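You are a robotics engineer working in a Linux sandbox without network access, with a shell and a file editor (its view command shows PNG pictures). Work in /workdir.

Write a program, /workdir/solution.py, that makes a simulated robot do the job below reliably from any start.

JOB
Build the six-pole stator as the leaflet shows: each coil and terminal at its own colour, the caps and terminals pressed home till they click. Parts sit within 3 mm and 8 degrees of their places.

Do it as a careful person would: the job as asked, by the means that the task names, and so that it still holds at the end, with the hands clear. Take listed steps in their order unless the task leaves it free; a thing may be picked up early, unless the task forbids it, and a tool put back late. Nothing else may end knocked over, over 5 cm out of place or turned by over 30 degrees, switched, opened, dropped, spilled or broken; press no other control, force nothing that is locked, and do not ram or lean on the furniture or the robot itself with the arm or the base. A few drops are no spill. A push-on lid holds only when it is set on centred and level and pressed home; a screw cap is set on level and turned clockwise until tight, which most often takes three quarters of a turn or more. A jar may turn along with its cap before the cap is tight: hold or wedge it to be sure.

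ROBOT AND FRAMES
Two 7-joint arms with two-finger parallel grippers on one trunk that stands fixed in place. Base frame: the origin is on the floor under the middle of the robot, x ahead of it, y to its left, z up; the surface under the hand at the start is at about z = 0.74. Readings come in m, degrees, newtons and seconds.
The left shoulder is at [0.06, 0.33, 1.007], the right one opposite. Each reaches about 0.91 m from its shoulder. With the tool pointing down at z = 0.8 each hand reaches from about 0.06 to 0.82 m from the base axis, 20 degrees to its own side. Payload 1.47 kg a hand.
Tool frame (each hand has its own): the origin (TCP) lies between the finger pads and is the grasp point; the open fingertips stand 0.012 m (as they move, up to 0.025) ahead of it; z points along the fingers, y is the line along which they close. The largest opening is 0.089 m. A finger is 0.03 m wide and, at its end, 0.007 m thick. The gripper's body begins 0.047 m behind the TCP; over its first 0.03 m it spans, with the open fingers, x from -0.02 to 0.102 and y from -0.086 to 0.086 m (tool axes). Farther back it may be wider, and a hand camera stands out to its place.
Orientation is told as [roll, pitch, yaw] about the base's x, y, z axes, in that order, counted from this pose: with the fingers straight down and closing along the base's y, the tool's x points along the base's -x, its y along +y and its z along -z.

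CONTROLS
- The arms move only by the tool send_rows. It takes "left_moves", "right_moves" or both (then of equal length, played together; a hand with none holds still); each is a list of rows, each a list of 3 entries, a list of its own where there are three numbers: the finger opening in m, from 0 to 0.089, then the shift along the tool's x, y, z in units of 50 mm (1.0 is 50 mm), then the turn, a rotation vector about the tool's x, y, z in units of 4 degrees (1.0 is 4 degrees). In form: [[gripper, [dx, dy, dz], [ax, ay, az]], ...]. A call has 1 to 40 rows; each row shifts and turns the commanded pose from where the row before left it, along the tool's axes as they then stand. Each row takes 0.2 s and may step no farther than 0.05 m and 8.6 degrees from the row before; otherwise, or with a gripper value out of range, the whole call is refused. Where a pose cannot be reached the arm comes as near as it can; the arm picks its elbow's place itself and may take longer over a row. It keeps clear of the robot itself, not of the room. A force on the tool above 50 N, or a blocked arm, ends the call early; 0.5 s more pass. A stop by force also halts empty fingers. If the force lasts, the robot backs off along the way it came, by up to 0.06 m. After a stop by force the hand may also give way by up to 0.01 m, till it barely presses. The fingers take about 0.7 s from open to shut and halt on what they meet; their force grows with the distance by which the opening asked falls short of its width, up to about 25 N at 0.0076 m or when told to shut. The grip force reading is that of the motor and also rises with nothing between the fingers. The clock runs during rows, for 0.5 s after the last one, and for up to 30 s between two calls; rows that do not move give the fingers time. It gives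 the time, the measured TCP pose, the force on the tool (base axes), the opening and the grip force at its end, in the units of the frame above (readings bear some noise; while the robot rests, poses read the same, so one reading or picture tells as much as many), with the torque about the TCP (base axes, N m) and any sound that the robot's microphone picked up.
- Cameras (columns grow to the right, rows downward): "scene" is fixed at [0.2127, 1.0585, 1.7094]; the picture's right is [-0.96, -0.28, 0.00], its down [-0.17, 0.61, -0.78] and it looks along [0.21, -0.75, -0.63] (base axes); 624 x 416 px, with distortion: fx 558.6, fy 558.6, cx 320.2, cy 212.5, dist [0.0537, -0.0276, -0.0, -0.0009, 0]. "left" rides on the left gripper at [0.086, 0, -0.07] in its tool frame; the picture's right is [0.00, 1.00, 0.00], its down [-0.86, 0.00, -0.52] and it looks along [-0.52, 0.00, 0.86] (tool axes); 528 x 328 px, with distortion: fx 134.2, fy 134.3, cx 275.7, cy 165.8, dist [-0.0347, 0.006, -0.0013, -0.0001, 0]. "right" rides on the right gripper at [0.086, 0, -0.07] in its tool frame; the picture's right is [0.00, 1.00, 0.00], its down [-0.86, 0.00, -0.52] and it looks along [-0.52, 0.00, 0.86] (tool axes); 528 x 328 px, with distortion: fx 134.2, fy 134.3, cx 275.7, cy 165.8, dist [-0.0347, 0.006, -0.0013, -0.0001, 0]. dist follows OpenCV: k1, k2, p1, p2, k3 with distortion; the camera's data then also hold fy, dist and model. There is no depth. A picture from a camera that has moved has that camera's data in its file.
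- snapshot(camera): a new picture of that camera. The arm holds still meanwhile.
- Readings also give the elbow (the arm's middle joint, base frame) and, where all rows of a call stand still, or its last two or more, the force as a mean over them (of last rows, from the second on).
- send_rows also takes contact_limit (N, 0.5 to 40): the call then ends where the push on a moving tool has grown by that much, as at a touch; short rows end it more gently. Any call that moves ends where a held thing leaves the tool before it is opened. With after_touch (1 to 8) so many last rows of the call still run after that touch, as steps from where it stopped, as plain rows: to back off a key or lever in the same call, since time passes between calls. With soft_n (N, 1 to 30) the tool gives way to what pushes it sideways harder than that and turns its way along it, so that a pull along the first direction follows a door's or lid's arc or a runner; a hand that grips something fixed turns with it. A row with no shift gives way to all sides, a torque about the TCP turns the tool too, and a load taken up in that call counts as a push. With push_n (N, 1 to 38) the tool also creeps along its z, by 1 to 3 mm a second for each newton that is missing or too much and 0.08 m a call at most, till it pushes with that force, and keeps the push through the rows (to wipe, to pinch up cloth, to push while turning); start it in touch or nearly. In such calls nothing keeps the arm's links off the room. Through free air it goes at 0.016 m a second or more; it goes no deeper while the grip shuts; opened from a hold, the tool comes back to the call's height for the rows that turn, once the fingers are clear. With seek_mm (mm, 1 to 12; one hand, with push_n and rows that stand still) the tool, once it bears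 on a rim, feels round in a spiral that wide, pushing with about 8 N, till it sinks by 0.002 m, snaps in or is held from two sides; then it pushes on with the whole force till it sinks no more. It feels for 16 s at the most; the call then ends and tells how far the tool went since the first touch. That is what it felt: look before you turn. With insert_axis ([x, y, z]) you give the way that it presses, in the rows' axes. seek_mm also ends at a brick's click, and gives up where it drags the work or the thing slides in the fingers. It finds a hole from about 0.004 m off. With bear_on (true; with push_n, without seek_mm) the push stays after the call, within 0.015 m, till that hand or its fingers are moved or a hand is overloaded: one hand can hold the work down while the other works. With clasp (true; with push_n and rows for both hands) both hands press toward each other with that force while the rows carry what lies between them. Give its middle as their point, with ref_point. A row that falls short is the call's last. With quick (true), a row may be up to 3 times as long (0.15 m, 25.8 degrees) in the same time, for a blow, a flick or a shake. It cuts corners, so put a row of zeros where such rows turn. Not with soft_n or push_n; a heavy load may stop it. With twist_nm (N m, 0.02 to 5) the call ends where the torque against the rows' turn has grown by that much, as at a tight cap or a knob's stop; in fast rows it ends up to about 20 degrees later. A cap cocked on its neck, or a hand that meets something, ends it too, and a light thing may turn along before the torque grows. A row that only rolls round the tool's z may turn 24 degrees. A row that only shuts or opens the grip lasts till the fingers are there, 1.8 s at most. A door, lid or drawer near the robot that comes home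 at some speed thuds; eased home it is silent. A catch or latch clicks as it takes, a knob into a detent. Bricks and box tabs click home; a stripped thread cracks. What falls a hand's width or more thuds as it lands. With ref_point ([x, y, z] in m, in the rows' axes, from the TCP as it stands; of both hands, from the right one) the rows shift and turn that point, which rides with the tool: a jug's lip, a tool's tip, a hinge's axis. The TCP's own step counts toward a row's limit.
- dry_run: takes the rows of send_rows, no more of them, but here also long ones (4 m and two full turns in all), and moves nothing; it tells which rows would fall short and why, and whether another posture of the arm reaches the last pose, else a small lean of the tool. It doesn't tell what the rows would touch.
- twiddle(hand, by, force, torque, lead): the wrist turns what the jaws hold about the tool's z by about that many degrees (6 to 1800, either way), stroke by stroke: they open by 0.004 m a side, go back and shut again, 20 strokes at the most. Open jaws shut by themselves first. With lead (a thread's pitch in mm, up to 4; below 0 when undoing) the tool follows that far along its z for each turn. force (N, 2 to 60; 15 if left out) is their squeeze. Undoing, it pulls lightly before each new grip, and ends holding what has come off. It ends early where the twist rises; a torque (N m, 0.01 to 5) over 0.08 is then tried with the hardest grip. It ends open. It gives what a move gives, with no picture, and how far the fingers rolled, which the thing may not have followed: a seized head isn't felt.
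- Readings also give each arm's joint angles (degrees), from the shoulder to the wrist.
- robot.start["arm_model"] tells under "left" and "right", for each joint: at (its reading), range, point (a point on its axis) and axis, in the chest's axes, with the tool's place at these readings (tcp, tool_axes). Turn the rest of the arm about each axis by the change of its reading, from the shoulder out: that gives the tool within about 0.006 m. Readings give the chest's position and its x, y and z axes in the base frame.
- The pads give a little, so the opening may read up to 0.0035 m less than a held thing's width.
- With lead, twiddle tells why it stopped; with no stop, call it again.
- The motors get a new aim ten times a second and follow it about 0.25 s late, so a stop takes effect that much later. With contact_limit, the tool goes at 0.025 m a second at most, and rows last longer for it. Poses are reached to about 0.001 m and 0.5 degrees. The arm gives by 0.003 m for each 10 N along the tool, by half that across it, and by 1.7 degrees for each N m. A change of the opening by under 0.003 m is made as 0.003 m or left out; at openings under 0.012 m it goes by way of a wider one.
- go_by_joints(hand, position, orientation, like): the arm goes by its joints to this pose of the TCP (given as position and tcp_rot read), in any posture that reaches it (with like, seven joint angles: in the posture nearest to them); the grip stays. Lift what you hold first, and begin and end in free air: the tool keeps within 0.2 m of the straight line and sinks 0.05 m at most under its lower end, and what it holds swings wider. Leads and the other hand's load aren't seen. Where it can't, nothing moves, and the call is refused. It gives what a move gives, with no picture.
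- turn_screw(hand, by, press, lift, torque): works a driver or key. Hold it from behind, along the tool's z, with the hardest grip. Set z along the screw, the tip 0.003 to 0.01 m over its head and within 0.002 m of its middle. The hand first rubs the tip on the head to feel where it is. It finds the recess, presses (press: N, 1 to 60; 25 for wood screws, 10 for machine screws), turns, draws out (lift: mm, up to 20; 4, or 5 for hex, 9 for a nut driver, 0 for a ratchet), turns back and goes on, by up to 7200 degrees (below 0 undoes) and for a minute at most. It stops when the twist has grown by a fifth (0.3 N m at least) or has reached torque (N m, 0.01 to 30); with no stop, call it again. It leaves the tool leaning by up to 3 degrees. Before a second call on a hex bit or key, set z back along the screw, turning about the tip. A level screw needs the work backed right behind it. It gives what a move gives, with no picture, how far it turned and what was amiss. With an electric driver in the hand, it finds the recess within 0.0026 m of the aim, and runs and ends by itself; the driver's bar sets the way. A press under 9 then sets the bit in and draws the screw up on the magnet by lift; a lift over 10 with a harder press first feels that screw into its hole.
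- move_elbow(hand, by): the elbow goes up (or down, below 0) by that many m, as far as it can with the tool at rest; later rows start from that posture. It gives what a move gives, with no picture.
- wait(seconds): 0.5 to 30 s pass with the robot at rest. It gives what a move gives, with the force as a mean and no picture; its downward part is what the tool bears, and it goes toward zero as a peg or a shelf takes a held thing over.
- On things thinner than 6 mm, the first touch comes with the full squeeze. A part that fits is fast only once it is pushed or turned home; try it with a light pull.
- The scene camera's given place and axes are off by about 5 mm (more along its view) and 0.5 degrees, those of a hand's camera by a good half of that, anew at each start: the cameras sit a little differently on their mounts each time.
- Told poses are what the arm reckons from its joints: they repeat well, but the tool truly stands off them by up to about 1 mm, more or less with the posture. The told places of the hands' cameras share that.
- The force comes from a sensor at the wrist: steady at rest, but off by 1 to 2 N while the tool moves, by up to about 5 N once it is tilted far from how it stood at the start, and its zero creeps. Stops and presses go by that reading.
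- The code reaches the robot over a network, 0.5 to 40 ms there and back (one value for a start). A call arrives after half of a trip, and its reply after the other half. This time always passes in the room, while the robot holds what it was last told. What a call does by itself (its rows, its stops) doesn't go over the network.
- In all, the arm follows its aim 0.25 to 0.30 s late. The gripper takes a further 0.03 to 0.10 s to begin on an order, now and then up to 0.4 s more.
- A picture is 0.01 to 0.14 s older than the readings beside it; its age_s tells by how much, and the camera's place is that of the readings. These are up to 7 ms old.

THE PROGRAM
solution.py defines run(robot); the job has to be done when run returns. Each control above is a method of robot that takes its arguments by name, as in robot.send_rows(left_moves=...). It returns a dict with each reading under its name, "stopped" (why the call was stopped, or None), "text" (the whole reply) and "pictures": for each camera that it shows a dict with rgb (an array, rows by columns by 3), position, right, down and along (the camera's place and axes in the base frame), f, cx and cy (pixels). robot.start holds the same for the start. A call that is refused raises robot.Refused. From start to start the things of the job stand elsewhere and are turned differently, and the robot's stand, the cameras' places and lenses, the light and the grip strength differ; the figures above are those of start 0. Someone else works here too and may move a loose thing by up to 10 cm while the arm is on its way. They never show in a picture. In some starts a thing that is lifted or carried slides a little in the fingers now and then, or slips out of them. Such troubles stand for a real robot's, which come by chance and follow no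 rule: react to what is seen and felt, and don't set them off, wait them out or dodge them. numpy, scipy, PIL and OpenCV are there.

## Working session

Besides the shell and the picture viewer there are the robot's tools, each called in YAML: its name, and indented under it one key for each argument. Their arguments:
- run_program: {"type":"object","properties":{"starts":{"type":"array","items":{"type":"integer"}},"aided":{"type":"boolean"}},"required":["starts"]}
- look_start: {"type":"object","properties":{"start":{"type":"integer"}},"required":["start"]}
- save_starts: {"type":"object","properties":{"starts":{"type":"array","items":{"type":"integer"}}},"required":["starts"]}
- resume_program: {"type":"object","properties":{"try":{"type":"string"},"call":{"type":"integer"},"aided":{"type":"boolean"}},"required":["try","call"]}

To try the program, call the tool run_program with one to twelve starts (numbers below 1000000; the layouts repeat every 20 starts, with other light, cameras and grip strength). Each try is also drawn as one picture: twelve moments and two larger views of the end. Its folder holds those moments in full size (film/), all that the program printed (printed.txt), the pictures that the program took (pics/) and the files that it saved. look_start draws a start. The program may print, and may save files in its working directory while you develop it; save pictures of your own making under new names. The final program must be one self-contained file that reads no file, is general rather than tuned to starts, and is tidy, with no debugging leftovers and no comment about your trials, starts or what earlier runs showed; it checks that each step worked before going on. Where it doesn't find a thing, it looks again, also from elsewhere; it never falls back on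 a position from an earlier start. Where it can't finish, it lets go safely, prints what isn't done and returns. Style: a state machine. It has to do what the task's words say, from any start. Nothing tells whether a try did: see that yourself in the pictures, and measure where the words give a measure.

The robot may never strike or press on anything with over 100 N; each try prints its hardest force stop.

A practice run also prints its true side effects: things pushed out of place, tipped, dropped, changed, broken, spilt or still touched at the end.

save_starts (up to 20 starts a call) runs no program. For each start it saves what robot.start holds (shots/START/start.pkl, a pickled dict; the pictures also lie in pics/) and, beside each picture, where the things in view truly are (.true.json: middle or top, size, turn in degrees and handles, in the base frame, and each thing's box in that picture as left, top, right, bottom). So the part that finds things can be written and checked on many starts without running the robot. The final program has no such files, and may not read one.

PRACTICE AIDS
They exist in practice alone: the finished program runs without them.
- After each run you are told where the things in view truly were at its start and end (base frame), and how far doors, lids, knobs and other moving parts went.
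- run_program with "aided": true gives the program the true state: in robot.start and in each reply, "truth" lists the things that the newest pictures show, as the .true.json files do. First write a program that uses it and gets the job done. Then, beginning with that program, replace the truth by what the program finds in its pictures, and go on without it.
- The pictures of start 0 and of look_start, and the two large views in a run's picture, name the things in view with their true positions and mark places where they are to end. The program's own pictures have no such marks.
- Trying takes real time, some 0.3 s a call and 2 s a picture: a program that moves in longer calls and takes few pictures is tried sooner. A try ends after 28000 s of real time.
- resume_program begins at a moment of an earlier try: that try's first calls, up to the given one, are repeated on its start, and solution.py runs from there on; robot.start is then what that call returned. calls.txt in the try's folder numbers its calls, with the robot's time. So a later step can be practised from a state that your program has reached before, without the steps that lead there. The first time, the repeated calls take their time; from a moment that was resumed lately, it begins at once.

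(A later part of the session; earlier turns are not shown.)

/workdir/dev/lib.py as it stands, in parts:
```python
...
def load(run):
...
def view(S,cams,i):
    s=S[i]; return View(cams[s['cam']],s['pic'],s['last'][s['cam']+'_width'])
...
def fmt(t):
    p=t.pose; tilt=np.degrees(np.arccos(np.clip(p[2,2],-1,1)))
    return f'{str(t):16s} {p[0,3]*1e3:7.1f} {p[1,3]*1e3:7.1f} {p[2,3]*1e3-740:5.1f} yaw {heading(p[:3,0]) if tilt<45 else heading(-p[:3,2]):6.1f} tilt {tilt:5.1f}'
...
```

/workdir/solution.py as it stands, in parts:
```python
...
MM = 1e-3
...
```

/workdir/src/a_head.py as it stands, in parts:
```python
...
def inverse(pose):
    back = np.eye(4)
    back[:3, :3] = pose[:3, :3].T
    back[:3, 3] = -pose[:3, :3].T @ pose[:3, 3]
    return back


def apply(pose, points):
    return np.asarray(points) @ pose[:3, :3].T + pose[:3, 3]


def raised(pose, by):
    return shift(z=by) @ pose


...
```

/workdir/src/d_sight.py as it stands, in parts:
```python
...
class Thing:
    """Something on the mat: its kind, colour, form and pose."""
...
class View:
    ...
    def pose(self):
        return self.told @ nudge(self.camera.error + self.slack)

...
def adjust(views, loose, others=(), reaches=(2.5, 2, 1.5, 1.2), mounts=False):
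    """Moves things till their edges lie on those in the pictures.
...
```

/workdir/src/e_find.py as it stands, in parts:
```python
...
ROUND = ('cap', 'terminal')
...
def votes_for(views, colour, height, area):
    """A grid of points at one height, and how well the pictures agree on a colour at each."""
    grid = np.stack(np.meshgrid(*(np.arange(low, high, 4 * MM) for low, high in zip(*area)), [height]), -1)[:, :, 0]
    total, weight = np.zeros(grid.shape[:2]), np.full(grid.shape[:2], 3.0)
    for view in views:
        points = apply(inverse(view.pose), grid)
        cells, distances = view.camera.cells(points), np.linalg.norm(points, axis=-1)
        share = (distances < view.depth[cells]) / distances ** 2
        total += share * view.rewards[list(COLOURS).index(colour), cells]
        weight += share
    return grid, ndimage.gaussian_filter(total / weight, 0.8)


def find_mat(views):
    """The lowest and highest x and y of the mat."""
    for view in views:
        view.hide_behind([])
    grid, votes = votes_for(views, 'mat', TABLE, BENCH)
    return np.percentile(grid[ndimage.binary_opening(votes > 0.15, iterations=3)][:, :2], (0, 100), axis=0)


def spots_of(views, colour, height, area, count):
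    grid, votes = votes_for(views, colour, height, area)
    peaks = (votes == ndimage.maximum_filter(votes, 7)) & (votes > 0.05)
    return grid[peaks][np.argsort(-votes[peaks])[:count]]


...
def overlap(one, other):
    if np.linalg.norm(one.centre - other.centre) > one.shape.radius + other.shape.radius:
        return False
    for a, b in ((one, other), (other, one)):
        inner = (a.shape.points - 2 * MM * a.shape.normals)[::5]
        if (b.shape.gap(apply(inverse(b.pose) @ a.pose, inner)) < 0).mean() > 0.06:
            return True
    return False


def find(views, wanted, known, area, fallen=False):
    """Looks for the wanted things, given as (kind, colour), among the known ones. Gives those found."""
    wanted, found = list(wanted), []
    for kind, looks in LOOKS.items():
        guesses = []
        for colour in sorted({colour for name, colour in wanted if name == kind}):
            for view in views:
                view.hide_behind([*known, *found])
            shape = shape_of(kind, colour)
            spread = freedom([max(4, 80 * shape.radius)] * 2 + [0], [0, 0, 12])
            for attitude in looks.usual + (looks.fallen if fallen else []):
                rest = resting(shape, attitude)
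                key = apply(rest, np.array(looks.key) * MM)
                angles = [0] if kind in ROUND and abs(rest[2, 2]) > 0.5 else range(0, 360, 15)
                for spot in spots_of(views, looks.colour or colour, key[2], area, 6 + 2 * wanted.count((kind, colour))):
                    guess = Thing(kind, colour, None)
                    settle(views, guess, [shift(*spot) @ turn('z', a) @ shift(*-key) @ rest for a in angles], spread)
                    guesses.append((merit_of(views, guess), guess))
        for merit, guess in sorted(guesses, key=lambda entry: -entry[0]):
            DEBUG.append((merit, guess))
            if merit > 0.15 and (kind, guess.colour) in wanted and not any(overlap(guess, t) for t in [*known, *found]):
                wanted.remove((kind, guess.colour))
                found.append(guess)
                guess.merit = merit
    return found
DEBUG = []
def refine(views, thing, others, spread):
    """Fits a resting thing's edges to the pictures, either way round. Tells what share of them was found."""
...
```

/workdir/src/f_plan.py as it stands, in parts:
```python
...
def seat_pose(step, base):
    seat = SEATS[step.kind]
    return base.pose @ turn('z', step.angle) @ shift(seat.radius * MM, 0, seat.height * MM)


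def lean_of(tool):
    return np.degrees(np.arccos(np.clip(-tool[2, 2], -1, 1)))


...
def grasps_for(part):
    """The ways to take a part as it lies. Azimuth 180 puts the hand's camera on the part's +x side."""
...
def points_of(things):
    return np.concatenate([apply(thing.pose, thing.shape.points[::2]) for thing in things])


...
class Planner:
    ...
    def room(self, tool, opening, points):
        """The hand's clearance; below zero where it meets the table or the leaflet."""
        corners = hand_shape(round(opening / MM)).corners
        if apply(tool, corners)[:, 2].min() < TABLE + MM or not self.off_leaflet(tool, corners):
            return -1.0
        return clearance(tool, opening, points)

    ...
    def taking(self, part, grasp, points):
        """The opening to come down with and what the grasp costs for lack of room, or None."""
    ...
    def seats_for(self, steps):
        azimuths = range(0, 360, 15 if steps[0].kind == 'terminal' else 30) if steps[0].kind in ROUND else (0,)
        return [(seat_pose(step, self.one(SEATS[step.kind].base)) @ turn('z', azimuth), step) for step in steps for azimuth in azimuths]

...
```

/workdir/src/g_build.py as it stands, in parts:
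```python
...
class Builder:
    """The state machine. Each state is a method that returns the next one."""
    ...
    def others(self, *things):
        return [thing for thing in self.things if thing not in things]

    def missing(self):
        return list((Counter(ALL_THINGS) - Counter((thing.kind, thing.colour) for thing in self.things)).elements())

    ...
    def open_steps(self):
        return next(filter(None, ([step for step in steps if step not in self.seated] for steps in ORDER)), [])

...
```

```bash
cd /workdir; cat src/g_build.py src/z_run.py; cat dev/lib.py dev/rec.py dev/p_ring.py dev/plantest.py; cat /tmp/t6.py
```

```text
# ------------------------------------------------------------------ the job

ON_TABLE = freedom([5, 5, 0.01], [0.01, 0.01, 20])
ALL_THINGS = [(kind, '') for kind in FIXTURES] + [(step.kind, step.colour) for steps in ORDER for step in steps]

# Where a hand looks from, beside the housing on its own side: ahead, outward, height, and its turn.
LOOKOUTS = ((0.1, 0.15, 0.97, 0), (0.12, 0.4, 0.97, 30), (-0.1, 0.42, 0.97, 50), (-0.02, 0.28, 0.95, 180),
            (0.0, 0.02, 0.9, 180), (0.0, 0.02, 0.9, 90), (-0.02, 0.0, 0.9, 0), (0.0, 0.0, 0.9, -90))


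# Offsets (mm) from where the pictures put a seat, in the order in which they are tried.
SIDEWAYS = ((0, 0), (0, 0.7), (0, -0.7), (0, 1.4), (0, -1.4))
AROUND = ((0, 0), (1, 0), (-1, 0), (0, 1), (0, -1), (1.2, 1.2), (-1.2, -1.2), (1.2, -1.2), (-1.2, 1.2))
HARDEST_PRESS = 47
MOST_MOVES = 12


def looking_down(x, y, z, yaw):
    return tool_pose([x, y, z], [0, 0, yaw])


class Builder:
    """The state machine. Each state is a method that returns the next one."""

    def __init__(self, robot):
        self.robot = robot
        self.arms = [Arm(robot, side) for side in ('left', 'right')]
        self.cameras = {arm: Camera(robot.start['pictures'][arm.side], arm.pose) for arm in self.arms}
        self.things, self.mat, self.arm = [], np.array(BENCH), None
        self.seated, self.move, self.held = {}, None, None
        self.lost_at, self.moves, self.searches = [], 0, 0

    def run(self):
        state = self.survey
        while state:
            state = state()

    # -------------------------------------------------------------- helpers

    @property
    def planner(self):
        return Planner(self.arms, self.things, self.mat, self.arm)

    def one(self, kind):
        return next((thing for thing in self.things if thing.kind == kind), None)

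    def others(self, *things):
        return [thing for thing in self.things if thing not in things]

    def missing(self):
        return list((Counter(ALL_THINGS) - Counter((thing.kind, thing.colour) for thing in self.things)).elements())

    def look(self):
        picture = self.robot.snapshot(camera=self.arm.side)['pictures'][self.arm.side]
        return View(self.cameras[self.arm], picture, self.arm.width)

    def travel(self, goal, load=None):
        """Takes the working hand over all things to the pose. Tells whether it got there."""
        arm = self.arm
        if not arm.move(*self.planner.route(arm, goal, load)):
            return False
        joints = arm.chain.solve(goal)
        distance, degrees = apart(arm.pose, goal)
        if distance > 4 * MM or degrees > 2.5 or (joints is not None and np.abs(arm.joints - joints).max() > np.radians(25)):
            arm.jump(goal)
        arm.trim()
        return not arm.stopped

    def park(self):
        outward = np.sign(self.arm.chain.shoulder[1])
        self.travel(looking_down(0.32, 0.56 * outward, 1.04, 45 * outward))
        self.arm = None

    def use(self, arm):
        if self.arm not in (None, arm):
            self.park()
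        self.arm = arm

    def look_from(self, x, y, z, yaw):
        self.travel(self.planner.within_reach(self.arm, looking_down(x, y, z, yaw)))
        return self.look()

    # -------------------------------------------------------------- states: getting to know the bench

    def survey(self):
        """Finds the housing, measures each camera's mount on it, and then finds all the other things."""
        left, right = self.arms
        self.use(right)
        views = [View(self.cameras[arm], self.robot.start['pictures'][arm.side], arm.width) for arm in self.arms]
        for arm in (left, right):
            self.use(arm)
            outward = np.sign(arm.chain.shoulder[1])
            own = [self.look_from(0.38, 0.13 * outward, 0.97, 5 * outward)]
            for x, y, yaw in ((0.46, 0, 0), (0.42, 0.3, -30), (0.42, -0.05, -40), (0.4, 0.1, 180)):
                if not (self.one('housing') and self.one('leaflet')):
                    own.append(self.look_from(x, y * outward, 1.0, yaw * outward))
                    wanted = [(kind, '') for kind in ('housing', 'leaflet') if not self.one(kind)]
                    self.things += find(views + own, wanted, self.things, find_mat(views + own))
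            housing = self.one('housing')
            if housing is None:
                return self.finish
            x, y = housing.pose[:2, 3]
            own += [self.look_from(x + ahead, y + aside * outward, z, yaw * outward) for ahead, aside, z, yaw in LOOKOUTS]
            housing.pose = climb(own, housing.shape, housing.pose, ON_TABLE, every=10)
            for reaches in ((6, 5, 4, 3, 2), (3, 2, 1.5, 1.2)):
                adjust(own, [(housing, housing.pose, ON_TABLE * 2)], reaches=reaches, mounts=True)
                refine(own, housing, [], ON_TABLE)
            views += own
        views = views[2:]
        self.mat = find_mat(views)
        self.things = [housing]
        self.add(views, self.mat, False)
        return self.choose

    def add(self, views, area, fallen):
        """Looks for the missing things in the pictures."""
        found = find(views, self.missing(), self.things, area, fallen)
        self.things += found
        for thing in found:
            best = sorted(views, key=lambda view: -view.rewards_of(thing.shape, thing.pose[None], 5)[1].sum())[:5]
            flat = is_upright(thing.pose) and thing.kind != 'terminal'
            refine(best, thing, self.others(thing), ON_TABLE if flat else freedom([5, 5, 2], [5, 5, 20]))

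    def search(self):
        """Looks for missing things from several sides: where they were last, and then all over the mat."""
        self.searches += 1
        if self.searches > MOST_MOVES:
            return self.finish
        x, y = self.one('housing').pose[:2, 3]
        rounds = [[(*place[:2], 0.92, yaw) for yaw in (0, 100, 200, 290)] for place in self.lost_at[-1:]]
        rounds += [[(x + ahead, y + aside * outward, z, yaw * outward) for ahead, aside, z, yaw in LOOKOUTS[:6]] for outward in (1, -1)]
        rounds[1:] = sorted(rounds[1:], key=lambda poses: abs(poses[0][1] - rounds[0][0][1]))
        views, self.lost_at = [], []
        for poses in rounds:
            if self.arm is None or np.linalg.norm(self.arm.chain.shoulder[:2] - poses[1][:2]) > 0.62:
                self.use(min(self.arms, key=lambda arm: np.linalg.norm(arm.chain.shoulder[:2] - poses[1][:2])))
            self.arm.opening = OPEN
            views += [self.look_from(*pose) for pose in poses]
            self.forget_moved(views)
            self.add(views, self.mat, True)
            if not self.missing():
                break
        return self.choose

    def forget_moved(self, views):
        """Forgets the loose things that the pictures no longer show in their places. Tells whether there were any."""
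        gone = []
        for thing in self.things:
            near = [view for view in views if np.linalg.norm(view.pose[:3, 3] - thing.centre) < 0.33]
            if near and thing.kind not in FIXTURES and thing not in self.seated.values():
                for view in near:
                    view.hide_behind(self.others(thing))
                merit, area = quality(near, thing)
                if merit < 0 and area > 30:
                    gone.append(thing)
                    log('   gone', fmt(thing), merit, area)
        for thing in gone:
            self.forget(thing)
        return bool(gone)

    def forget(self, thing):
        self.things = self.others(thing)
        self.lost_at.append(thing.centre)

    # -------------------------------------------------------------- states: fetching a part

    def open_steps(self):
        return next(filter(None, ([step for step in steps if step not in self.seated] for steps in ORDER)), [])

    def choose(self):
        """Plans the next move for the leaflet's next step."""
        steps = self.open_steps()
        if not steps:
            return self.finish
        parts = [thing for thing in self.others(*self.seated.values()) if (thing.kind, thing.colour) == steps[0][:2]]
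        self.move = self.planner.plan(parts, steps)
        if self.move is None:
            self.lost_at += [part.centre for part in parts]
            self.things = self.others(*parts)
            return self.search
        self.moves += 1
        if self.moves > MOST_MOVES:
            return self.finish
        self.use(self.move.arm)
        log('  plan', fmt(self.move.part), self.move.arm.side, self.move.step, 'cost', round(self.move.cost, 1), 'pick', tool_angles(self.move.part.pose @ self.move.grasp.tool), 'goal', self.move.goal[:3, 3] * 1e3, tool_angles(self.move.goal @ self.move.grasp.tool))
        return self.approach

    def approach(self):
        """Goes to the part, and checks on the way that it and its neighbours still are where they were."""
        arm, part, planned = self.arm, self.move.part, self.move.part.pose
        hover = backed(planned @ self.move.grasp.tool, 0.04)
        arm.opening = self.move.opening
        if not self.travel(raised(hover, 0.055)):
            return self.choose
        views = [self.look()]
        if self.forget_moved(views):
            return self.search
        arm.move(hover, stride=0.015)
        views.append(self.look())
        share = refine(views, part, self.others(part), self.play_of(part))
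        log('  seen', fmt(part), share, quality(views, part), part.results, np.array(apart(planned, part.pose)) * (1e3, 1))
        if share < 0.3 or quality(views, part)[0] < 0.2:
            self.forget(part)
            return self.search
        if part.kind in ROUND:
            part.pose = unrolled(part.pose, planned)
        distance, degrees = apart(planned, part.pose)
        return self.grasp if distance < 4 * MM and degrees < 7 else self.choose

    @staticmethod
    def play_of(thing):
        """How far a resting thing may be from its reckoned pose: off the table only if it isn't lying flat on it."""
        lowest = apply(thing.pose, thing.shape.corners)[:, 2].min() - TABLE
        level = min(abs(thing.pose[2, 2]), 1 - abs(thing.pose[2, 2]) ** 2) < 0.01
        return ON_TABLE if abs(lowest) < 0.3 * MM and level else freedom([5, 5, 0.7], [1.5, 1.5, 20])

    def grasp(self):
        """Comes down on the part, shuts the fingers and measures how the part sits in them."""
        arm, part, grasp = self.arm, self.move.part, self.move.grasp
        tool = part.pose @ grasp.tool
        arm.move(backed(tool, 0.025), stride=0.01)
        arm.trim()
        arm.feel(tool, 5, 0.004)
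        if apart(arm.pose, tool)[0] < 3 * MM:
            arm.grip(0)
            if self.holding():
                view = self.look()
                part.pose = at_height(view.tool @ inverse(grasp.tool), part.pose[2, 3])
                share = adjust([view], [(part, shift(*part.centre), freedom([1.5, 1.5, 0.3], [1, 1, 2]))], self.others(part))[0]
                self.held, self.things = inverse(view.tool) @ part.pose, self.others(part)
                log('  held', share, quality([view], part), self.off_nominal())
                return self.carry
            arm.grip(self.move.opening)
        arm.move(backed(arm.aim, 0.04), stride=0.01)
        self.forget(part)
        return self.search

    def off_nominal(self):
        d = self.held @ self.move.grasp.tool
        return (apply(d, (0, 0, 0.02)) - (0, 0, 0.02)) * 1e3, np.degrees(rotvec(d))

    def holding(self):
        return -5 * MM < self.arm.width - self.move.grasp.width < 3 * MM

    def carry(self):
        """Lifts the part and takes it to just above its goal."""
        arm, move = self.arm, self.move
        hover = raised(move.goal, SEATS[move.part.kind].hover * MM if move.step else 0.012) @ inverse(self.held)
        if arm.move(raised(arm.aim, 0.02), stride=0.008):
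            self.travel(hover, apply(self.held, move.part.shape.corners))
        if not self.holding():
            return self.dropped
        return self.align if apart(arm.pose, hover)[0] < 5 * MM else self.put_aside

    def dropped(self):
        """The part has left the fingers."""
        self.lost_at.append(apply(self.arm.pose @ self.held, self.move.part.shape.centre))
        self.held = None
        self.arm.move(raised(self.arm.aim, 0.03), stride=0.01)
        return self.search

    # -------------------------------------------------------------- states: fitting it

    def align(self):
        """Measures in one picture how the part sits in the hand, and where its seat is."""
        move, part, view = self.move, self.move.part, self.look()
        pads = view.tool @ shift(z=0.02)
        expected = part.pose = view.tool @ self.held
        view.hide_behind(self.things)
        part.pose = climb([view], part.shape, expected, freedom([2, 0, 2], [0, 4, 0]), frame=pads)
        log('  climb', (inverse(pads)[:3, :3] @ (part.centre - apply(expected, part.shape.centre))) * 1e3, apart(expected, part.pose)[1])
        part.pose = expected
        share = adjust([view], [(part, pads, freedom([3, 0.3, 3], [0.5, 5, 0.7]))], self.things, (5, 4, 3, 2, 1.5, 1.2))
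        d = inverse(pads) @ part.pose @ inverse(expected) @ pads
        log('  loose', share, quality([view], part), d[:3, 3] * 1e3, np.degrees(rotvec(d)))
        if np.linalg.norm(d[:3, 3]) < 1.2 * MM and np.linalg.norm(rotvec(d)) < np.radians(2):
            part.pose = expected
        loose = [(part, pads, freedom([0.4, 0.3, 0.4], [0.5, 1, 0.7]))]
        if move.step:
            base = self.one(SEATS[part.kind].base)
            before = base.pose
            loose.append((base, base.pose, freedom([1.5, 1.5, 0.3], [0.01, 0.01, 0.3])))
        shares = adjust([view], loose, self.things)
        self.held = inverse(view.tool) @ part.pose
        log('  tight', shares, self.off_nominal())
        if not move.step:
            return self.set_down
        log('  base', (base.pose - before)[:3, 3] * 1e3, fmt(base))
        goal = seat_pose(move.step, base)
        self.move = move._replace(goal=unrolled(goal, part.pose) if part.kind in ROUND else goal)
        base.pose = before
        return self.insert

    def insert(self):
        """Lowers the part into its seat by feel, trying beside the seat if it is held up."""
        arm, kind = self.arm, self.move.part.kind
        seat, tool = SEATS[kind], self.move.goal @ inverse(self.held)
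        ways = self.move.goal[:3, :2] * MM
        above = seat.hover * MM
        self.f0 = arm.force[2]
        if kind == 'coil':
            above, inward = 0.039, shift(*ways @ (-1.5, 0))
            arm.move(raised(inward @ tool, seat.hover * MM), stride=0.005)
            arm.trim()
            if not arm.feel(raised(inward @ tool, above), 5, 0.003):
                return self.put_aside if self.holding() else self.dropped
            tool = shift(*ways @ (0.3, 0)) @ tool
        for offset in SIDEWAYS if kind == 'coil' else AROUND:
            aim = shift(*ways @ offset) @ tool
            arm.move(raised(aim, above), stride=0.005)
            arm.trim()
            arm.feel(raised(aim, (seat.release if kind == 'wedge' else -2) * MM), 6 if kind == 'coil' else 4, 0.003 if kind in ('coil', 'wedge') else 0.0015)
            log('  peck', offset, (arm.pose - aim)[:3, 3] * 1e3)
            if not self.holding():
                return self.dropped
            if kind in ROUND: self.probe(aim)
            if arm.pose[2, 3] - aim[2, 3] < seat.inside * MM:
                return self.release
            arm.move(at_height(arm.aim, aim[2, 3] + above), stride=0.005)
        return self.put_aside

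    def probe(self, aim):
        arm = self.arm
        for k in range(10):
            if arm.force[2] - self.f0 > 8 or arm.stopped and k: break
            arm.move(raised(arm.aim, -0.0012), stride=0.002)
            log('    probe', (arm.pose - aim)[:3, 3] * 1e3, arm.force[2] - self.f0)
        arm.move(raised(arm.aim, (arm.force[2] - self.f0) * 0.0002))

    def put_aside(self):
        """The part can't be fitted as it is held: it goes back on the mat, to be taken anew."""
        arm, part = self.arm, self.move.part
        goal = self.planner.laying_down(arm, part, self.held)
        if goal is None:
            return self.finish
        self.move = self.move._replace(goal=goal, step=None)
        return self.carry

    def set_down(self):
        """Lowers the part on to the mat."""
        arm, tool = self.arm, self.move.goal @ inverse(self.held)
        arm.move(raised(tool, 0.008), stride=0.005)
        arm.feel(raised(tool, -1.5 * MM), 3, 0.0015)
        return self.release if self.holding() else self.dropped

    def release(self):
        """Opens the fingers and draws the hand back."""
        arm, move, part = self.arm, self.move, self.move.part
        arm.grip(max(arm.width + (4.5 if move.step else 10) * MM, 0.0125))
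        part.pose, self.held = move.goal, None
        self.things.append(part)
        arm.move(backed(arm.aim, 0.025), raised(backed(arm.aim, 0.04), 0.015), stride=0.01)
        return self.check if move.step else self.choose

    def check(self):
        """Looks whether the part stands in its seat."""
        move, part = self.move, self.move.part
        self.arm.grip(0.06)
        view = self.look()
        base = self.one(SEATS[part.kind].base)
        before = base.pose
        shares = adjust([view], [(part, part.pose, freedom([0.5, 0.5, 3], [1, 1, 2])), (base, base.pose, freedom([1, 1, 0.3], [0.01, 0.01, 0.3]))], self.things, (4, 3, 2, 1.5, 1.2))
        view.hide_behind(self.others(part))
        d = inverse(seat_pose(move.step, base)) @ part.pose
        log('  check', shares, quality([view], part), d[:3, 3] * 1e3, np.degrees(rotvec(d)))
        base.pose = before
        if part.kind != 'ring':
            part.pose = move.goal
        else:
            part.pose = seat_pose(move.step, base) @ d
        if quality([view], part)[0] < 0:
            self.forget(part)
            return self.search
        if part.kind in ROUND:
            return self.press
        self.seated[move.step], self.moves, self.searches = part, 0, 0
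        return self.choose

    def press(self):
        """Presses the part home with the shut fingertips, harder and harder till it clicks."""
        move, part = self.move, self.move.part
        arm, tool = self.planner.pressing(apply(part.pose, (0, 0, part.shape.corners[:, 2].max())))
        self.use(arm)
        arm.opening = 0
        self.travel(raised(tool, 0.012))
        f0 = arm.force[2]
        arm.feel(raised(tool, -0.003), 4, 0.0015)
        for k in range(16):
            log('    press', (arm.pose - tool)[:3, 3] * 1e3, arm.force[2] - f0)
            if arm.force[2] - f0 > 42: break
            arm.move(raised(arm.aim, -0.0015), stride=0.002)
        arm.move(raised(tool, 0.05), stride=0.005)
        arm.trim()
        self.arm.grip(0.06)
        self.look()
        self.seated[move.step], self.moves, self.searches = part, 0, 0
        return self.choose

    def finish(self):
        if self.arm:
            self.park()
        left = [step for steps in ORDER for step in steps if step not in self.seated]
        print('Not done: ' + ', '.join(f'{step.colour} {step.kind} at {step.angle} degrees'.strip() for step in left) if left else 'Done.')


def run(robot):
    Builder(robot).run()
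import sys,pickle,json,time,glob,os
sys.path.insert(0,'/workdir/dev')
from mont import mont
for f in sorted(glob.glob('/workdir/src/[a-y]_*.py')): exec(compile(open(f).read(),f,'exec'))
np.set_printoptions(precision=2,suppress=True,linewidth=190)
def load(run):
    S=pickle.load(open(f'/workdir/runs/{run}/shots.pkl','rb')); cams={}
    p=f'/workdir/runs/{run}/start.pkl'
    if os.path.exists(p):
        st=pickle.load(open(p,'rb'))
        for h in ('left','right'): cams[h]=Camera(st['pictures'][h],tool_pose(st[h+'_position'],st[h+'_tcp_rot']))
    for s in S:
        h=s['cam']; l=s['last']
        if h not in cams: cams[h]=Camera(s['pic'],tool_pose(l[h+'_position'],l[h+'_tcp_rot']))
    return S,cams
def view(S,cams,i):
    s=S[i]; return View(cams[s['cam']],s['pic'],s['last'][s['cam']+'_width'])
def truths(S):
    out=[]
    for s in S:
        for t in s['truth'] or []:
            n=t['name']; c=np.array(t['centre'])
            if any(np.linalg.norm(c-o[1])<0.004 for o in out): continue
            out.append((t,c))
    T=[]
    for t,c in out:
        n=t['name']; col=n.split('-')[0].split()[0]; P=shift(c[0],c[1],t['foot_top_z'][0])@turn('z',t['yaw'])
        if 'coil' in n: T.append(Thing('coil',col,P@shift(-0.0015)))
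        elif 'wedge' in n: T.append(Thing('wedge','',P@shift(0.0011)))
        elif 'ring' in n: T.append(Thing('ring','',P@turn('z',90)))
        elif 'cap' in n: T.append(Thing('cap','',P))
        elif 'terminal' in n and t['size'][2]<0.02: T.append(Thing('terminal',col,P@shift(z=0.007)@turn('y',-90)@shift(z=-0.0185)))
    return T
def overlay(v,things,scale=3,crop=None,mask=True):
    im=cv2.resize(v.rgb.astype(np.uint8),None,fx=scale,fy=scale,interpolation=cv2.INTER_CUBIC)
    if mask:
        m=cv2.resize(v.covered.reshape(v.rgb.shape[:2]).astype(np.uint8),None,fx=scale,fy=scale,interpolation=cv2.INTER_NEAREST)
        im[(m>0)&(cv2.erode(m,np.ones((3,3)))==0)]=(0,255,255)
    for t in things:
        v.hide_behind([o for o in things if o is not t])
        if hasattr(t.shape,'edge_points'):
            p,miss,r,w=v.edges(t,1.5); uv=v.camera.pixels(p)
        else:
            h=t.shape.hulls[0]; n=len(h)//2; pr=[(i,(i+1)%n) for i in range(n)]+[(i,i+n) for i in range(n)]
            uv=v.camera.pixels(apply(inverse(v.pose)@t.pose,np.concatenate([np.linspace(h[a],h[b],60) for a,b in pr]))); w=np.ones(len(uv)); miss=0*w
        for q,ww,m in zip(uv,w,miss):
            x,y=((q+0.5)*scale-0.5).round().astype(int)
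            im[max(y,0):y+1+(scale>3),max(x,0):x+1+(scale>3)]=(0,255,0) if ww>0.1 and abs(m)<0.5 else (255,0,255)
    if crop is not None:
        c=v.camera.pixels(apply(inverse(v.pose),crop[0])); r=crop[1]
        im=cv2.getRectSubPix(im,(2*r*scale,2*r*scale),tuple(float(a) for a in ((c+0.5)*scale).round()))
    return im[::-1,::-1].copy()
def fmt(t):
    p=t.pose; tilt=np.degrees(np.arccos(np.clip(p[2,2],-1,1)))
    return f'{str(t):16s} {p[0,3]*1e3:7.1f} {p[1,3]*1e3:7.1f} {p[2,3]*1e3-740:5.1f} yaw {heading(p[:3,0]) if tilt<45 else heading(-p[:3,2]):6.1f} tilt {tilt:5.1f}'
def log(*a): pass

# ---- dev recorder
import pickle, time as _time, traceback
np.set_printoptions(precision=1,suppress=True,linewidth=190)
SHOTS=[]; STATE=['start']
def fmt(t):
    p=t.pose; tilt=np.degrees(np.arccos(np.clip(p[2,2],-1,1)))
    return f'{str(t):16s} {p[0,3]*1e3:7.1f} {p[1,3]*1e3:7.1f} {p[2,3]*1e3-740:5.1f} yaw {heading(p[:3,0]) if tilt<45 else heading(-p[:3,2]):6.1f} tilt {tilt:5.1f}'
LOG=open('log.txt','w')
def log(*a): print(*a,file=LOG,flush=True)
class Spy:
    def __init__(s,robot): s.r=robot; s.start=robot.start; s.Refused=robot.Refused; s.last=robot.start; s.n=0
    def snapshot(s,camera):
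        r=s.r.snapshot(camera=camera); s.n+=1; b=s.b
        SHOTS.append(dict(tag=STATE[0],cam=camera,pic=r['pictures'][camera],truth=r.get('truth'),last={k:v for k,v in s.last.items() if k not in('pictures','truth')},
            error=b.cameras[b.arm].error.copy(),things=[(t.kind,t.colour,t.pose.copy()) for t in b.things]))
        log(f'   [{s.n}] shot {len(SHOTS)-1}'); return r
    def __getattr__(s,name):
        f=getattr(s.r,name)
        def g(**k):
            r=f(**k); s.n+=1
            if name=='dry_run': return r
            s.last=r; h=k.get('hand') or ('left' if 'left_moves' in k else 'right')
            ex=[l for l in r['text'].split('\n') if not l.startswith(('left_','right_','chest','time','stopped','left joints','right joints'))]
            log(f"   [{s.n}] {name[:4]} {h[0]} t{r['time']:.0f} n{len(k.get(h+'_moves',[]))}",np.array(r[h+'_position'])*1e3,r[h+'_tcp_rot'],'F',r[h+'_contact_force'],'w',round(r[h+'_width']*1e3,1),(r['stopped'] or '')[:60],*ex)
            return r
        return g
def run(robot):
    pickle.dump({k:v for k,v in robot.start.items()},open('start.pkl','wb'))
    spy=Spy(robot); b=spy.b=Builder(spy); state=b.survey
    if 'prepare' in globals(): state=prepare(b) or state
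    try:
        while state:
            STATE[0]=state.__name__; log('STATE',STATE[0],getattr(b,'move',None) and (str(b.move.part),b.move.step and b.move.step.angle)); t=_time.process_time(); state=state()
            if _time.process_time()-t>3: log('   cpu',round(_time.process_time()-t,1))
            if STATE[0] in('survey','search'):
                for t in b.things: log('  ',fmt(t),round(float(getattr(t,'merit',0)),2))
                log('missing',b.missing(),b.mat.ravel()*1e3,[(c.error[:3]*1e3,np.degrees(c.error[3:])*10) for c in b.cameras.values()])
                if STATE[0]=='survey': pickle.dump(dict(things=[(t.kind,t.colour,t.pose) for t in b.things],mat=b.mat,errors={a.side:c.error for a,c in b.cameras.items()}),open('world.pkl','wb'))
    except Exception: log(traceback.format_exc()); print(traceback.format_exc()[-600:])
    pickle.dump(SHOTS,open('shots.pkl','wb'))
def prepare(b):
    for steps in ORDER[:4]:
        for s in steps: b.seated[s]=None
exec(open('/workdir/dev/lib.py').read())
def test(run):
    w=pickle.load(open(f'/workdir/runs/{run}/world.pkl','rb')); st=pickle.load(open(f'/workdir/runs/{run}/start.pkl','rb'))
    b=Builder(type('R',(),dict(start=st))); b.things=[Thing(*t) for t in w['things']]; b.mat=w['mat']; out=[]; t0=time.time()
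    for n in range(40):
        steps=b.open_steps()
        if not steps: break
        parts=[t for t in b.others(*b.seated.values()) if (t.kind,t.colour)==steps[0][:2]]; t=time.time()
        m=b.planner.plan(parts,steps)
        if m is None:
            out.append(f'NONE {steps[0]} {[fmt(p) for p in parts]}'); p=parts[0] if parts else Thing(*steps[0][:2],None); p.pose=seat_pose(steps[0],b.one(SEATS[p.kind].base)); b.seated[steps[0]]=p
            if not parts: b.things.append(p)
            continue
        a,g=lean_of(m.part.pose@m.grasp.tool),lean_of(m.goal@m.grasp.tool)
        out.append(f"{m.part.kind[:4]}{m.arm.side[0].upper()}{m.step.angle if m.step else '>'+str((m.goal[:2,3]*1e3).astype(int))}:{m.cost:.1f}"+(f'({a:.0f}/{g:.0f})' if max(a,g)>3 else '')+(f'[{time.time()-t:.0f}s]' if time.time()-t>2 else ''))
        b.arm=m.arm; m.part.pose=m.goal
        if m.step: b.seated[m.step]=m.part
    print(run,round(time.time()-t0),' '.join(out))
for r in sys.argv[1:]: test(r)
exec(open('/workdir/dev/lib.py').read())
def world(run):
    S,cams=load(run); V=[view(S,cams,i) for i in range(len(S))]; area=find_mat(V)
    K=find(V,[('housing',''),('leaflet','')],[],area); H=K[0]
    for r in (V[:8],V[8:]): adjust(r,[(H,H.pose,ON_TABLE*2)],[],(6,5,4,3,2,1.5,1.2),True); refine(r,H,[],ON_TABLE)
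    b=Builder.__new__(Builder); b.things=K; b.add(V,area,False)
    pickle.dump(dict(things=[(t.kind,t.colour,t.pose) for t in b.things],mat=area),open(f'/workdir/runs/{run}/world.pkl','wb'))
    print(run,b.missing(),[fmt(t) for t in K[:2]])
for r in sys.argv[1:]: world(r)
```

View /workdir/start0/pics/000_scene.png

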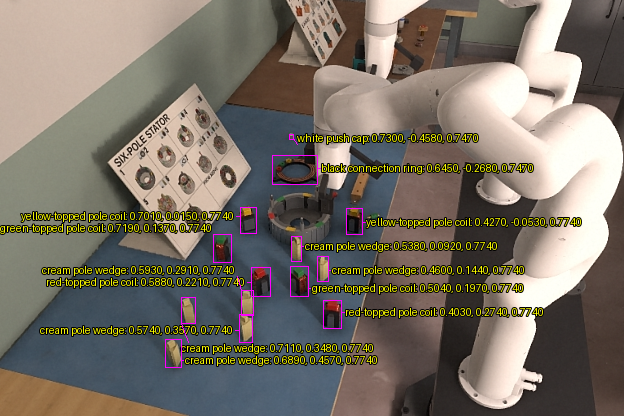

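```bash
cd /workdir; cat dev/sh.py dev/mont.py; ls runs/013_start20 runs/013_start20/film | head -40; cat /tmp/t5.py; cat dev/mock.py
```

```text
import sys,pickle; sys.path.insert(0,'/workdir/dev')
from mont import mont
S=pickle.load(open(sys.argv[1]+'/shots.pkl','rb'))
idx=[int(i) for i in sys.argv[4].split(',')] if len(sys.argv)>4 and sys.argv[4]!='all' else range(len(S))
crop=tuple(int(v) for v in sys.argv[5].split(',')) if len(sys.argv)>5 else None
print([(i,S[i]['tag']) for i in idx])
mont([S[i]['pic']['rgb'] for i in idx],'/tmp/a.png',float(sys.argv[2]),int(sys.argv[3]),True,crop)
import sys
from PIL import Image, ImageDraw
def mont(files,out,scale=2,cols=2,rot=False,crop=None):
    ims=[]
    for f in files:
        im=Image.open(f).convert('RGB') if isinstance(f,str) else Image.fromarray(f)
        if crop: im=im.crop(crop)
        if rot: im=im.rotate(180)
        im=im.resize((int(im.width*scale),int(im.height*scale)),Image.BICUBIC)
        if isinstance(f,str): ImageDraw.Draw(im).text((4,4),f.split('/')[-1],fill=(255,255,0))
        ims.append(im)
    w=max(i.width for i in ims);h=max(i.height for i in ims)
    W=Image.new('RGB',(w*min(cols,len(ims)),h*((len(ims)+cols-1)//cols)))
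    for i,im in enumerate(ims): W.paste(im,(w*(i%cols),h*(i//cols)))
    W.save(out)
if __name__=='__main__':
    mont(sys.argv[5:],sys.argv[1],float(sys.argv[2]),int(sys.argv[3]),int(sys.argv[4]))
runs/013_start20:
calls.txt
film
film.png
pics
printed.txt
shots.pkl
solution.py
start.pkl
world.pkl

runs/013_start20/film:
00_0s.png
01_7s.png
02_13s.png
03_26s.png
04_32s.png
05_39s.png
06_46s.png
07_51s.png
08_58s.png
09_70s.png
10_76s.png
11_76s.png
exec(open('/workdir/dev/mock.py').read()); os.chdir('/tmp'); exec(open('/workdir/dev/rec.py').read())
S,c=load('013_start27'); st=pickle.load(open('/workdir/runs/013_start27/start.pkl','rb'))
T=truths(S)+[Thing('housing','',shift(.42,-.03,TABLE)),Thing('leaflet','',shift(.634,.078,TABLE)@turn('z',-11.4))]
m=Mock(st,T); run(m); print(getattr(m,'bad',0),getattr(m,'jumps',0))
"""kinematic mock robot with a flat-shaded renderer; no physics"""
exec(open('/workdir/dev/lib.py').read())
RGB=dict(mat=(90,125,165),dark=(32,32,34),grey=(125,130,135),white=(200,205,210),cream=(160,160,125),wood=(180,150,115),brass=(170,150,70),track=(160,120,95),wire=(110,45,42),red=(190,50,52),green=(60,140,92),yellow=(210,180,55))
class Mock:
    class Refused(Exception): pass
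    def __init__(s,start,things):
        s.start=start; s.things=things; s.t=0; s.arms={}
        for h in('left','right'):
            a=Arm(s,h); s.arms[h]=dict(chain=a.chain,pose=a.pose,q=a.joints,w=0.0888,cam=Camera(start['pictures'][h],a.pose))
    def reply(s):
        r=dict(stopped=None,text='',time=s.t)
        for h,a in s.arms.items():
            r.update({h+'_position':a['pose'][:3,3].tolist(),h+'_tcp_rot':tool_angles(a['pose']).round(2).tolist(),h+'_contact_force':[0,0,0],h+'_width':a['w'],h+'_joint angles':np.degrees(a['q']).tolist()})
        return r
    def send_rows(s,left_moves=None,right_moves=None,**k):
        h='left' if left_moves else 'right'; a=s.arms[h]; rows=left_moves or right_moves; assert 1<=len(rows)<=40
        for w,d,r in rows:
            assert np.linalg.norm(d)<=1 and np.linalg.norm(r)<=2.15 and 0<=w<=.089
            a['pose']=a['pose']@shift(*np.array(d)*.05)@spin(np.radians(np.array(r)*4)); a['w']=w; s.t+=.2
            q=a['chain'].follow(a['q'],a['pose'])
            if q is None or not a['chain'].allows(q): s.bad=getattr(s,'bad',0)+1
            if q is not None: a['q']=q
        return s.reply()
    def go_by_joints(s,hand,position,orientation,like=None):
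        a=s.arms[hand]; a['pose']=tool_pose(position,orientation); a['q']=np.radians(like); s.jumps=getattr(s,'jumps',0)+1; return s.reply()
    def snapshot(s,camera):
        a=s.arms[camera]; c=a['cam']; P=a['pose']@c.mount; pic=dict(s.start['pictures'][camera],position=P[:3,3],right=P[:3,0],down=P[:3,1],along=P[:3,2])
        v=View(c,pic,a['w']); v.hide_behind(s.things); im=np.array([RGB[k] for k in COLOURS],float)[v.known]*np.exp(c.mat-np.log(np.array(RGB['mat'])+6.))
        pic['rgb']=cv2.GaussianBlur(im.reshape(v.rgb.shape),(0,0),.6).clip(0,255).astype(np.uint8); return dict(pictures={camera:pic})
```

```bash
cd /workdir; python3 - <<'E'
import re
p='src/e_find.py'; s=open(p).read()
s=s.replace("""        total += share * view.rewards[list(COLOURS).index(colour), cells]
""","""        behind = view.known[cells]
        total += share * (view.rewards[list(COLOURS).index(colour), cells] - (behind > 0) * np.maximum(view.rewards[behind, cells], 0))
""")
s=s.replace("""def spots_of(views, colour, height, area, count):
    grid, votes = votes_for(views, colour, height, area)
    peaks = (votes == ndimage.maximum_filter(votes, 7)) & (votes > 0.05)
    return grid[peaks][np.argsort(-votes[peaks])[:count]]
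""","""def spots_of(views, colour, height, area, known):
    \"\"\"Where a colour shows at one height, outside the known things; the clearest places first.\"\"\"
    grid, votes = votes_for(views, colour, height, area)
    peaks = (votes == ndimage.maximum_filter(votes, 7)) & (votes > 0.05)
    spots = grid[peaks][np.argsort(-votes[peaks])]
    for thing in known:
        spots = spots[thing.shape.gap(apply(inverse(thing.pose), spots)) > (0.02 if thing.kind == 'leaflet' else 0)]
    return spots
""")
s=s.replace("""spots_of(views, looks.colour or colour, key[2], area, 6 + 2 * wanted.count((kind, colour))):""","""spots_of(views, looks.colour or colour, key[2], area, [*known, *found])[:6 + 3 * wanted.count((kind, colour))]:""")
open(p,'w').write(s)
E
cat > /tmp/t6.py <<'E'
exec(open('/workdir/dev/lib.py').read())
def world(run):
    S,cams=load(run); V=[view(S,cams,i) for i in range(len(S))]; area=find_mat(V)
    K=find(V,[('housing',''),('leaflet','')],[],area); H=K[0]
    for r in (V[:8],V[8:]): adjust(r,[(H,H.pose,ON_TABLE*2)],[],(6,5,4,3,2,1.5,1.2),True); refine(r,H,[],ON_TABLE)
    b=Builder.__new__(Builder); b.things=K; DEBUG.clear(); b.add(V,area,False)
    pickle.dump(dict(things=[(t.kind,t.colour,t.pose) for t in b.things],mat=area),open(f'/workdir/runs/{run}/world.pkl','wb'))
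    print(run,b.missing())
    for t in b.things:
        if t.kind not in('coil','wedge'): print('  ',fmt(t),round(float(t.merit),2),getattr(t,'results',''))
    for k in set(b.missing()):
        for m,g in [d for d in DEBUG if (d[1].kind,d[1].colour)==k][:4]: print('   ?',fmt(g),round(float(m),2),[str(t) for t in b.things if overlap(g,t)])
for r in sys.argv[1:]: world(r)
E
(python3 /tmp/t6.py 013_start20 013_start27 > /tmp/o1 2>&1 &  python3 /tmp/t6.py 013_start31 013_start42 > /tmp/o2 2>&1; wait; cat /tmp/o1 /tmp/o2)
```

```text
013_start20 []
   housing            569.7   -30.3   0.0 yaw    0.0 tilt   0.0 0.8 [(1.72, 0.86), (1.48, 0.64)]
   leaflet            796.3   -24.2   0.0 yaw   -2.2 tilt   0.0 0.8 
   ring               653.8  -271.0  -0.0 yaw  162.8 tilt   0.0 0.73 [(1.47, 0.72)]
   block              449.6  -245.3   0.0 yaw   -0.1 tilt   0.0 0.8 [(1.72, 0.88)]
   yellow terminal    518.9  -319.7   7.8 yaw   29.1 tilt  92.0 0.74 [(1.54, 0.74), (1.24, 0.61)]
   green terminal     400.1  -102.6   6.9 yaw   38.9 tilt  91.7 0.69 [(1.39, 0.7), (1.18, 0.59)]
   red terminal       527.4  -160.6   6.9 yaw   55.5 tilt  90.8 0.65 [(1.43, 0.74), (1.14, 0.6)]
   cap                567.6  -481.9   0.1 yaw   10.2 tilt   0.0 0.92 [(1.66, 0.75)]
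   cap                635.3  -467.8   0.0 yaw   21.2 tilt   0.0 0.88 [(1.54, 0.66)]
   cap                728.5  -458.4   0.1 yaw   15.8 tilt   0.0 0.82 [(1.49, 0.72)]
013_start27 [('terminal', 'red')]
   housing            421.2   -30.4   0.0 yaw    0.0 tilt   0.0 0.75 [(1.71, 0.86), (1.47, 0.63)]
   leaflet            826.5    43.9   0.0 yaw  168.7 tilt   0.0 0.83 
   ring               418.2  -275.7  -0.0 yaw    4.0 tilt   0.0 0.7 [(1.55, 0.81)]
   block              301.2  -245.8  -0.0 yaw  179.9 tilt   0.0 0.69 [(1.53, 0.82)]
   yellow terminal    275.8  -350.0   7.4 yaw  -17.0 tilt  92.7 0.7 [(1.45, 0.73), (1.2, 0.6)]
   green terminal     270.9   -96.7   8.1 yaw   54.8 tilt  93.2 0.63 [(1.31, 0.64), (1.06, 0.47)]
   cap                533.6  -279.5   0.0 yaw   -3.1 tilt   0.0 0.75 [(1.5, 0.75)]
   cap                569.3  -258.9   0.0 yaw  -10.6 tilt   0.0 0.75 [(1.5, 0.74)]
   cap                516.8  -428.7   0.0 yaw  -13.7 tilt   0.0 0.75 [(1.5, 0.72)]
   ? red terminal       285.9  -180.6   7.0 yaw -177.6 tilt  90.0 0.49 ['block']
013_start31 []
   housing            570.5    70.7   0.0 yaw   -0.0 tilt   0.0 0.76 [(1.73, 0.87), (1.49, 0.65)]
   leaflet            810.4    38.2  -0.0 yaw   -1.9 tilt   0.0 0.78 
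   ring               576.7  -125.1   0.0 yaw  -21.1 tilt   0.0 0.65 [(1.58, 0.91)]
   block              450.5  -144.3  -0.0 yaw -180.0 tilt   0.0 0.8 [(1.74, 0.9)]
   yellow terminal    425.6  -152.8   6.5 yaw  -67.4 tilt  90.4 0.8 [(1.55, 0.73), (1.21, 0.59)]
   green terminal     442.7   -81.0   7.1 yaw   -0.9 tilt  93.1 0.73 [(1.37, 0.67), (1.11, 0.52)]
   red terminal       381.5   -96.4   4.7 yaw  -73.8 tilt  89.0 0.68 [(1.46, 0.75), (1.17, 0.64)]
   cap                609.0  -299.3   0.0 yaw  -22.7 tilt   0.0 0.8 [(1.64, 0.78)]
   cap                712.9  -354.3   0.1 yaw   18.7 tilt   0.0 0.78 [(1.53, 0.79)]
   cap                465.2  -256.1   0.0 yaw  -10.4 tilt   0.0 0.71 [(1.53, 0.77)]
013_start42 []
   housing            470.2   -30.3   0.0 yaw   -0.5 tilt   0.0 0.72 [(1.73, 0.86), (1.49, 0.64)]
   leaflet            695.6    10.7   0.0 yaw   -6.3 tilt   0.0 0.8 
   ring               471.4  -226.0  -0.0 yaw   14.8 tilt   0.0 0.69 [(1.59, 0.88)]
   block              349.4  -245.2   0.0 yaw   -0.5 tilt   0.0 0.77 [(1.72, 0.93)]
   yellow terminal    290.1  -320.2   7.7 yaw  -85.1 tilt  89.4 0.69 [(1.38, 0.69), (1.13, 0.56)]
   red terminal       344.9   -54.4   7.0 yaw  103.8 tilt  91.0 0.67 [(1.5, 0.78), (1.13, 0.6)]
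   green terminal     279.5  -101.7   6.3 yaw -148.0 tilt  86.3 0.6 [(1.25, 0.61), (1.1, 0.55)]
   cap                570.3  -371.6   0.0 yaw  -15.7 tilt   0.0 0.86 [(1.68, 0.77)]
   cap                630.8  -253.5   0.1 yaw   24.3 tilt   0.0 0.83 [(1.69, 0.81)]
   cap                425.7  -349.3   0.1 yaw    6.6 tilt   0.0 0.83 [(1.72, 0.82)]
```

```bash
cd /workdir; python3 - <<'E'
p='src/e_find.py'; s=open(p).read()
s=s.replace("""        inner = (a.shape.points - 2 * MM * a.shape.normals)[::5]
        if (b.shape.gap(apply(inverse(b.pose) @ a.pose, inner)) < 0).mean() > 0.06:""","""        inner = (a.shape.points - 3.5 * MM * a.shape.normals)[::5]
        if (b.shape.gap(apply(inverse(b.pose) @ a.pose, inner)) < -2.1 * MM).mean() > 0.06:""")
s=s.replace("""                angles = [0] if kind in ROUND and abs(rest[2, 2]) > 0.5 else range(0, 360, 15)
""","""                angles = [0] if kind in ROUND and abs(rest[2, 2]) > 0.5 else range(-75, 76, 15) if kind == 'leaflet' else range(0, 360, 15)
""")
open(p,'w').write(s)
E
python3 /tmp/t6.py 013_start27 > /tmp/o1 2>&1 &
cat > /tmp/t7.py <<'E'
exec(open('/workdir/dev/lib.py').read())
run='013_start31'
w=pickle.load(open(f'/workdir/runs/{run}/world.pkl','rb')); st=pickle.load(open(f'/workdir/runs/{run}/start.pkl','rb'))
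b=Builder(type('R',(),dict(start=st))); b.things=[Thing(*t) for t in w['things']]; b.mat=w['mat']
for steps in ORDER[:6]:
    for s in steps:
        p=[t for t in b.others(*b.seated.values()) if (t.kind,t.colour)==s[:2]][0]; p.pose=seat_pose(s,b.one(SEATS[s.kind].base)); b.seated[s]=p
steps=b.open_steps(); part=[t for t in b.things if (t.kind,t.colour)==steps[0][:2]][0]
P=b.planner; pts=points_of(b.others(part)); seats=P.seats_for(steps)
for g in grasps_for(part):
    l=lean_of(part.pose@g.tool)
    if l>66 or lean_of(g.tool)>66: continue
    tk=P.taking(part,g,pts)
    rooms=[P.room(raised(goal,2*MM)@g.tool,g.width+4*MM,pts)*1e3 for goal,s in seats[::2]]
    print(round(l),round(lean_of(g.tool)),np.round(g.tool[:3,3]*1e3),'cam up' if g.tool[2,0]>0 else 'cam dn',tk,round(P.room(part.pose@g.tool,g.width+14*MM,pts)*1e3,1),np.round(rooms).astype(int))
E
python3 /tmp/t7.py; wait; cat /tmp/o1
```

```text
59 30 [-10.  -0.  43.] cam up None -1000.0 [3 4 6 5 3 4 4 5 5 5 5 5]
59 30 [-1. -0. 49.] cam up None -1000.0 [7 7 7 7 7 7 7 7 7 7 7 7]
59 30 [-20.  -1.  38.] cam up None -1000.0 [4 0 1 0 0 5 5 5 3 3 2 3]
44 45 [-14.  -1.  39.] cam up None -1000.0 [2 3 3 3 2 2 2 3 3 2 2 3]
44 45 [-7. -0. 48.] cam up None -1000.0 [7 7 7 6 7 6 7 7 7 7 7 6]
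44 45 [-23.  -1.  32.] cam up None -1000.0 [ 1 -3  0 -1 -2  0  3 -1  0  0  0  0]
29 60 [-18.  -1.  35.] cam up None -1000.0 [2 1 1 2 2 1 1 1 1 2 2 1]
29 60 [-13.  -1.  45.] cam up None -1000.0 [7 7 7 7 7 7 7 7 7 7 7 7]
29 60 [-24.  -1.  26.] cam up None -1000.0 [-2 -3 -2 -2 -3 -2 -2 -3 -2 -1 -2 -2]
59 30 [-10.  -0.  43.] cam dn None -1000.0 [3 4 6 5 3 4 4 5 5 5 5 5]
59 30 [-20.  -1.  38.] cam dn None -1000.0 [4 0 1 0 0 5 5 5 3 3 2 3]
59 30 [-1. -0. 49.] cam dn None -1000.0 [7 7 7 7 7 7 7 7 7 7 7 7]
44 45 [-14.  -1.  39.] cam dn None -1000.0 [  1   0  -1   3   2   2   2   3   3   2   2 -14]
44 45 [-23.  -1.  32.] cam dn None -1000.0 [  1  -3   0  -1  -2   0   3  -1   0   0   0 -16]
44 45 [-7. -0. 48.] cam dn None -1000.0 [ 2  2  0  6  7  6  7  7  7  7  7 -7]
29 60 [-18.  -1.  35.] cam dn None -1000.0 [-22 -13 -15   2   2   1   1   1   1   2   1 -17]
29 60 [-24.  -1.  26.] cam dn None -1000.0 [-20 -13 -14  -2  -3  -2  -2  -3  -2  -1  -2 -17]
29 60 [-13.  -1.  45.] cam dn None -1000.0 [-19 -13 -14   7   7   7   7   7   7   7   2 -17]
013_start27 []
   housing            421.2   -30.4   0.0 yaw    0.0 tilt   0.0 0.75 [(1.71, 0.86), (1.47, 0.63)]
   leaflet            639.4    85.6   0.0 yaw  -16.4 tilt   0.0 0.81 
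   ring               418.2  -275.7  -0.0 yaw    4.0 tilt   0.0 0.7 [(1.55, 0.81)]
   block              301.2  -245.8   0.0 yaw  179.9 tilt   0.0 0.69 [(1.63, 0.83)]
   yellow terminal    275.8  -350.0   7.4 yaw  -17.0 tilt  92.7 0.7 [(1.45, 0.73), (1.2, 0.6)]
   green terminal     270.9   -96.7   8.1 yaw   54.8 tilt  93.2 0.63 [(1.31, 0.64), (1.06, 0.47)]
   red terminal       285.0  -180.4  15.4 yaw -174.8 tilt  97.0 0.49 [(1.09, 0.52), (1.0, 0.55)]
   cap                533.7  -279.5   0.0 yaw   -9.8 tilt   0.0 0.75 [(1.49, 0.73)]
   cap                569.3  -258.9   0.0 yaw  -10.2 tilt   0.0 0.75 [(1.5, 0.73)]
   cap                516.8  -428.7   0.0 yaw  -13.7 tilt   0.0 0.75 [(1.5, 0.72)]
```

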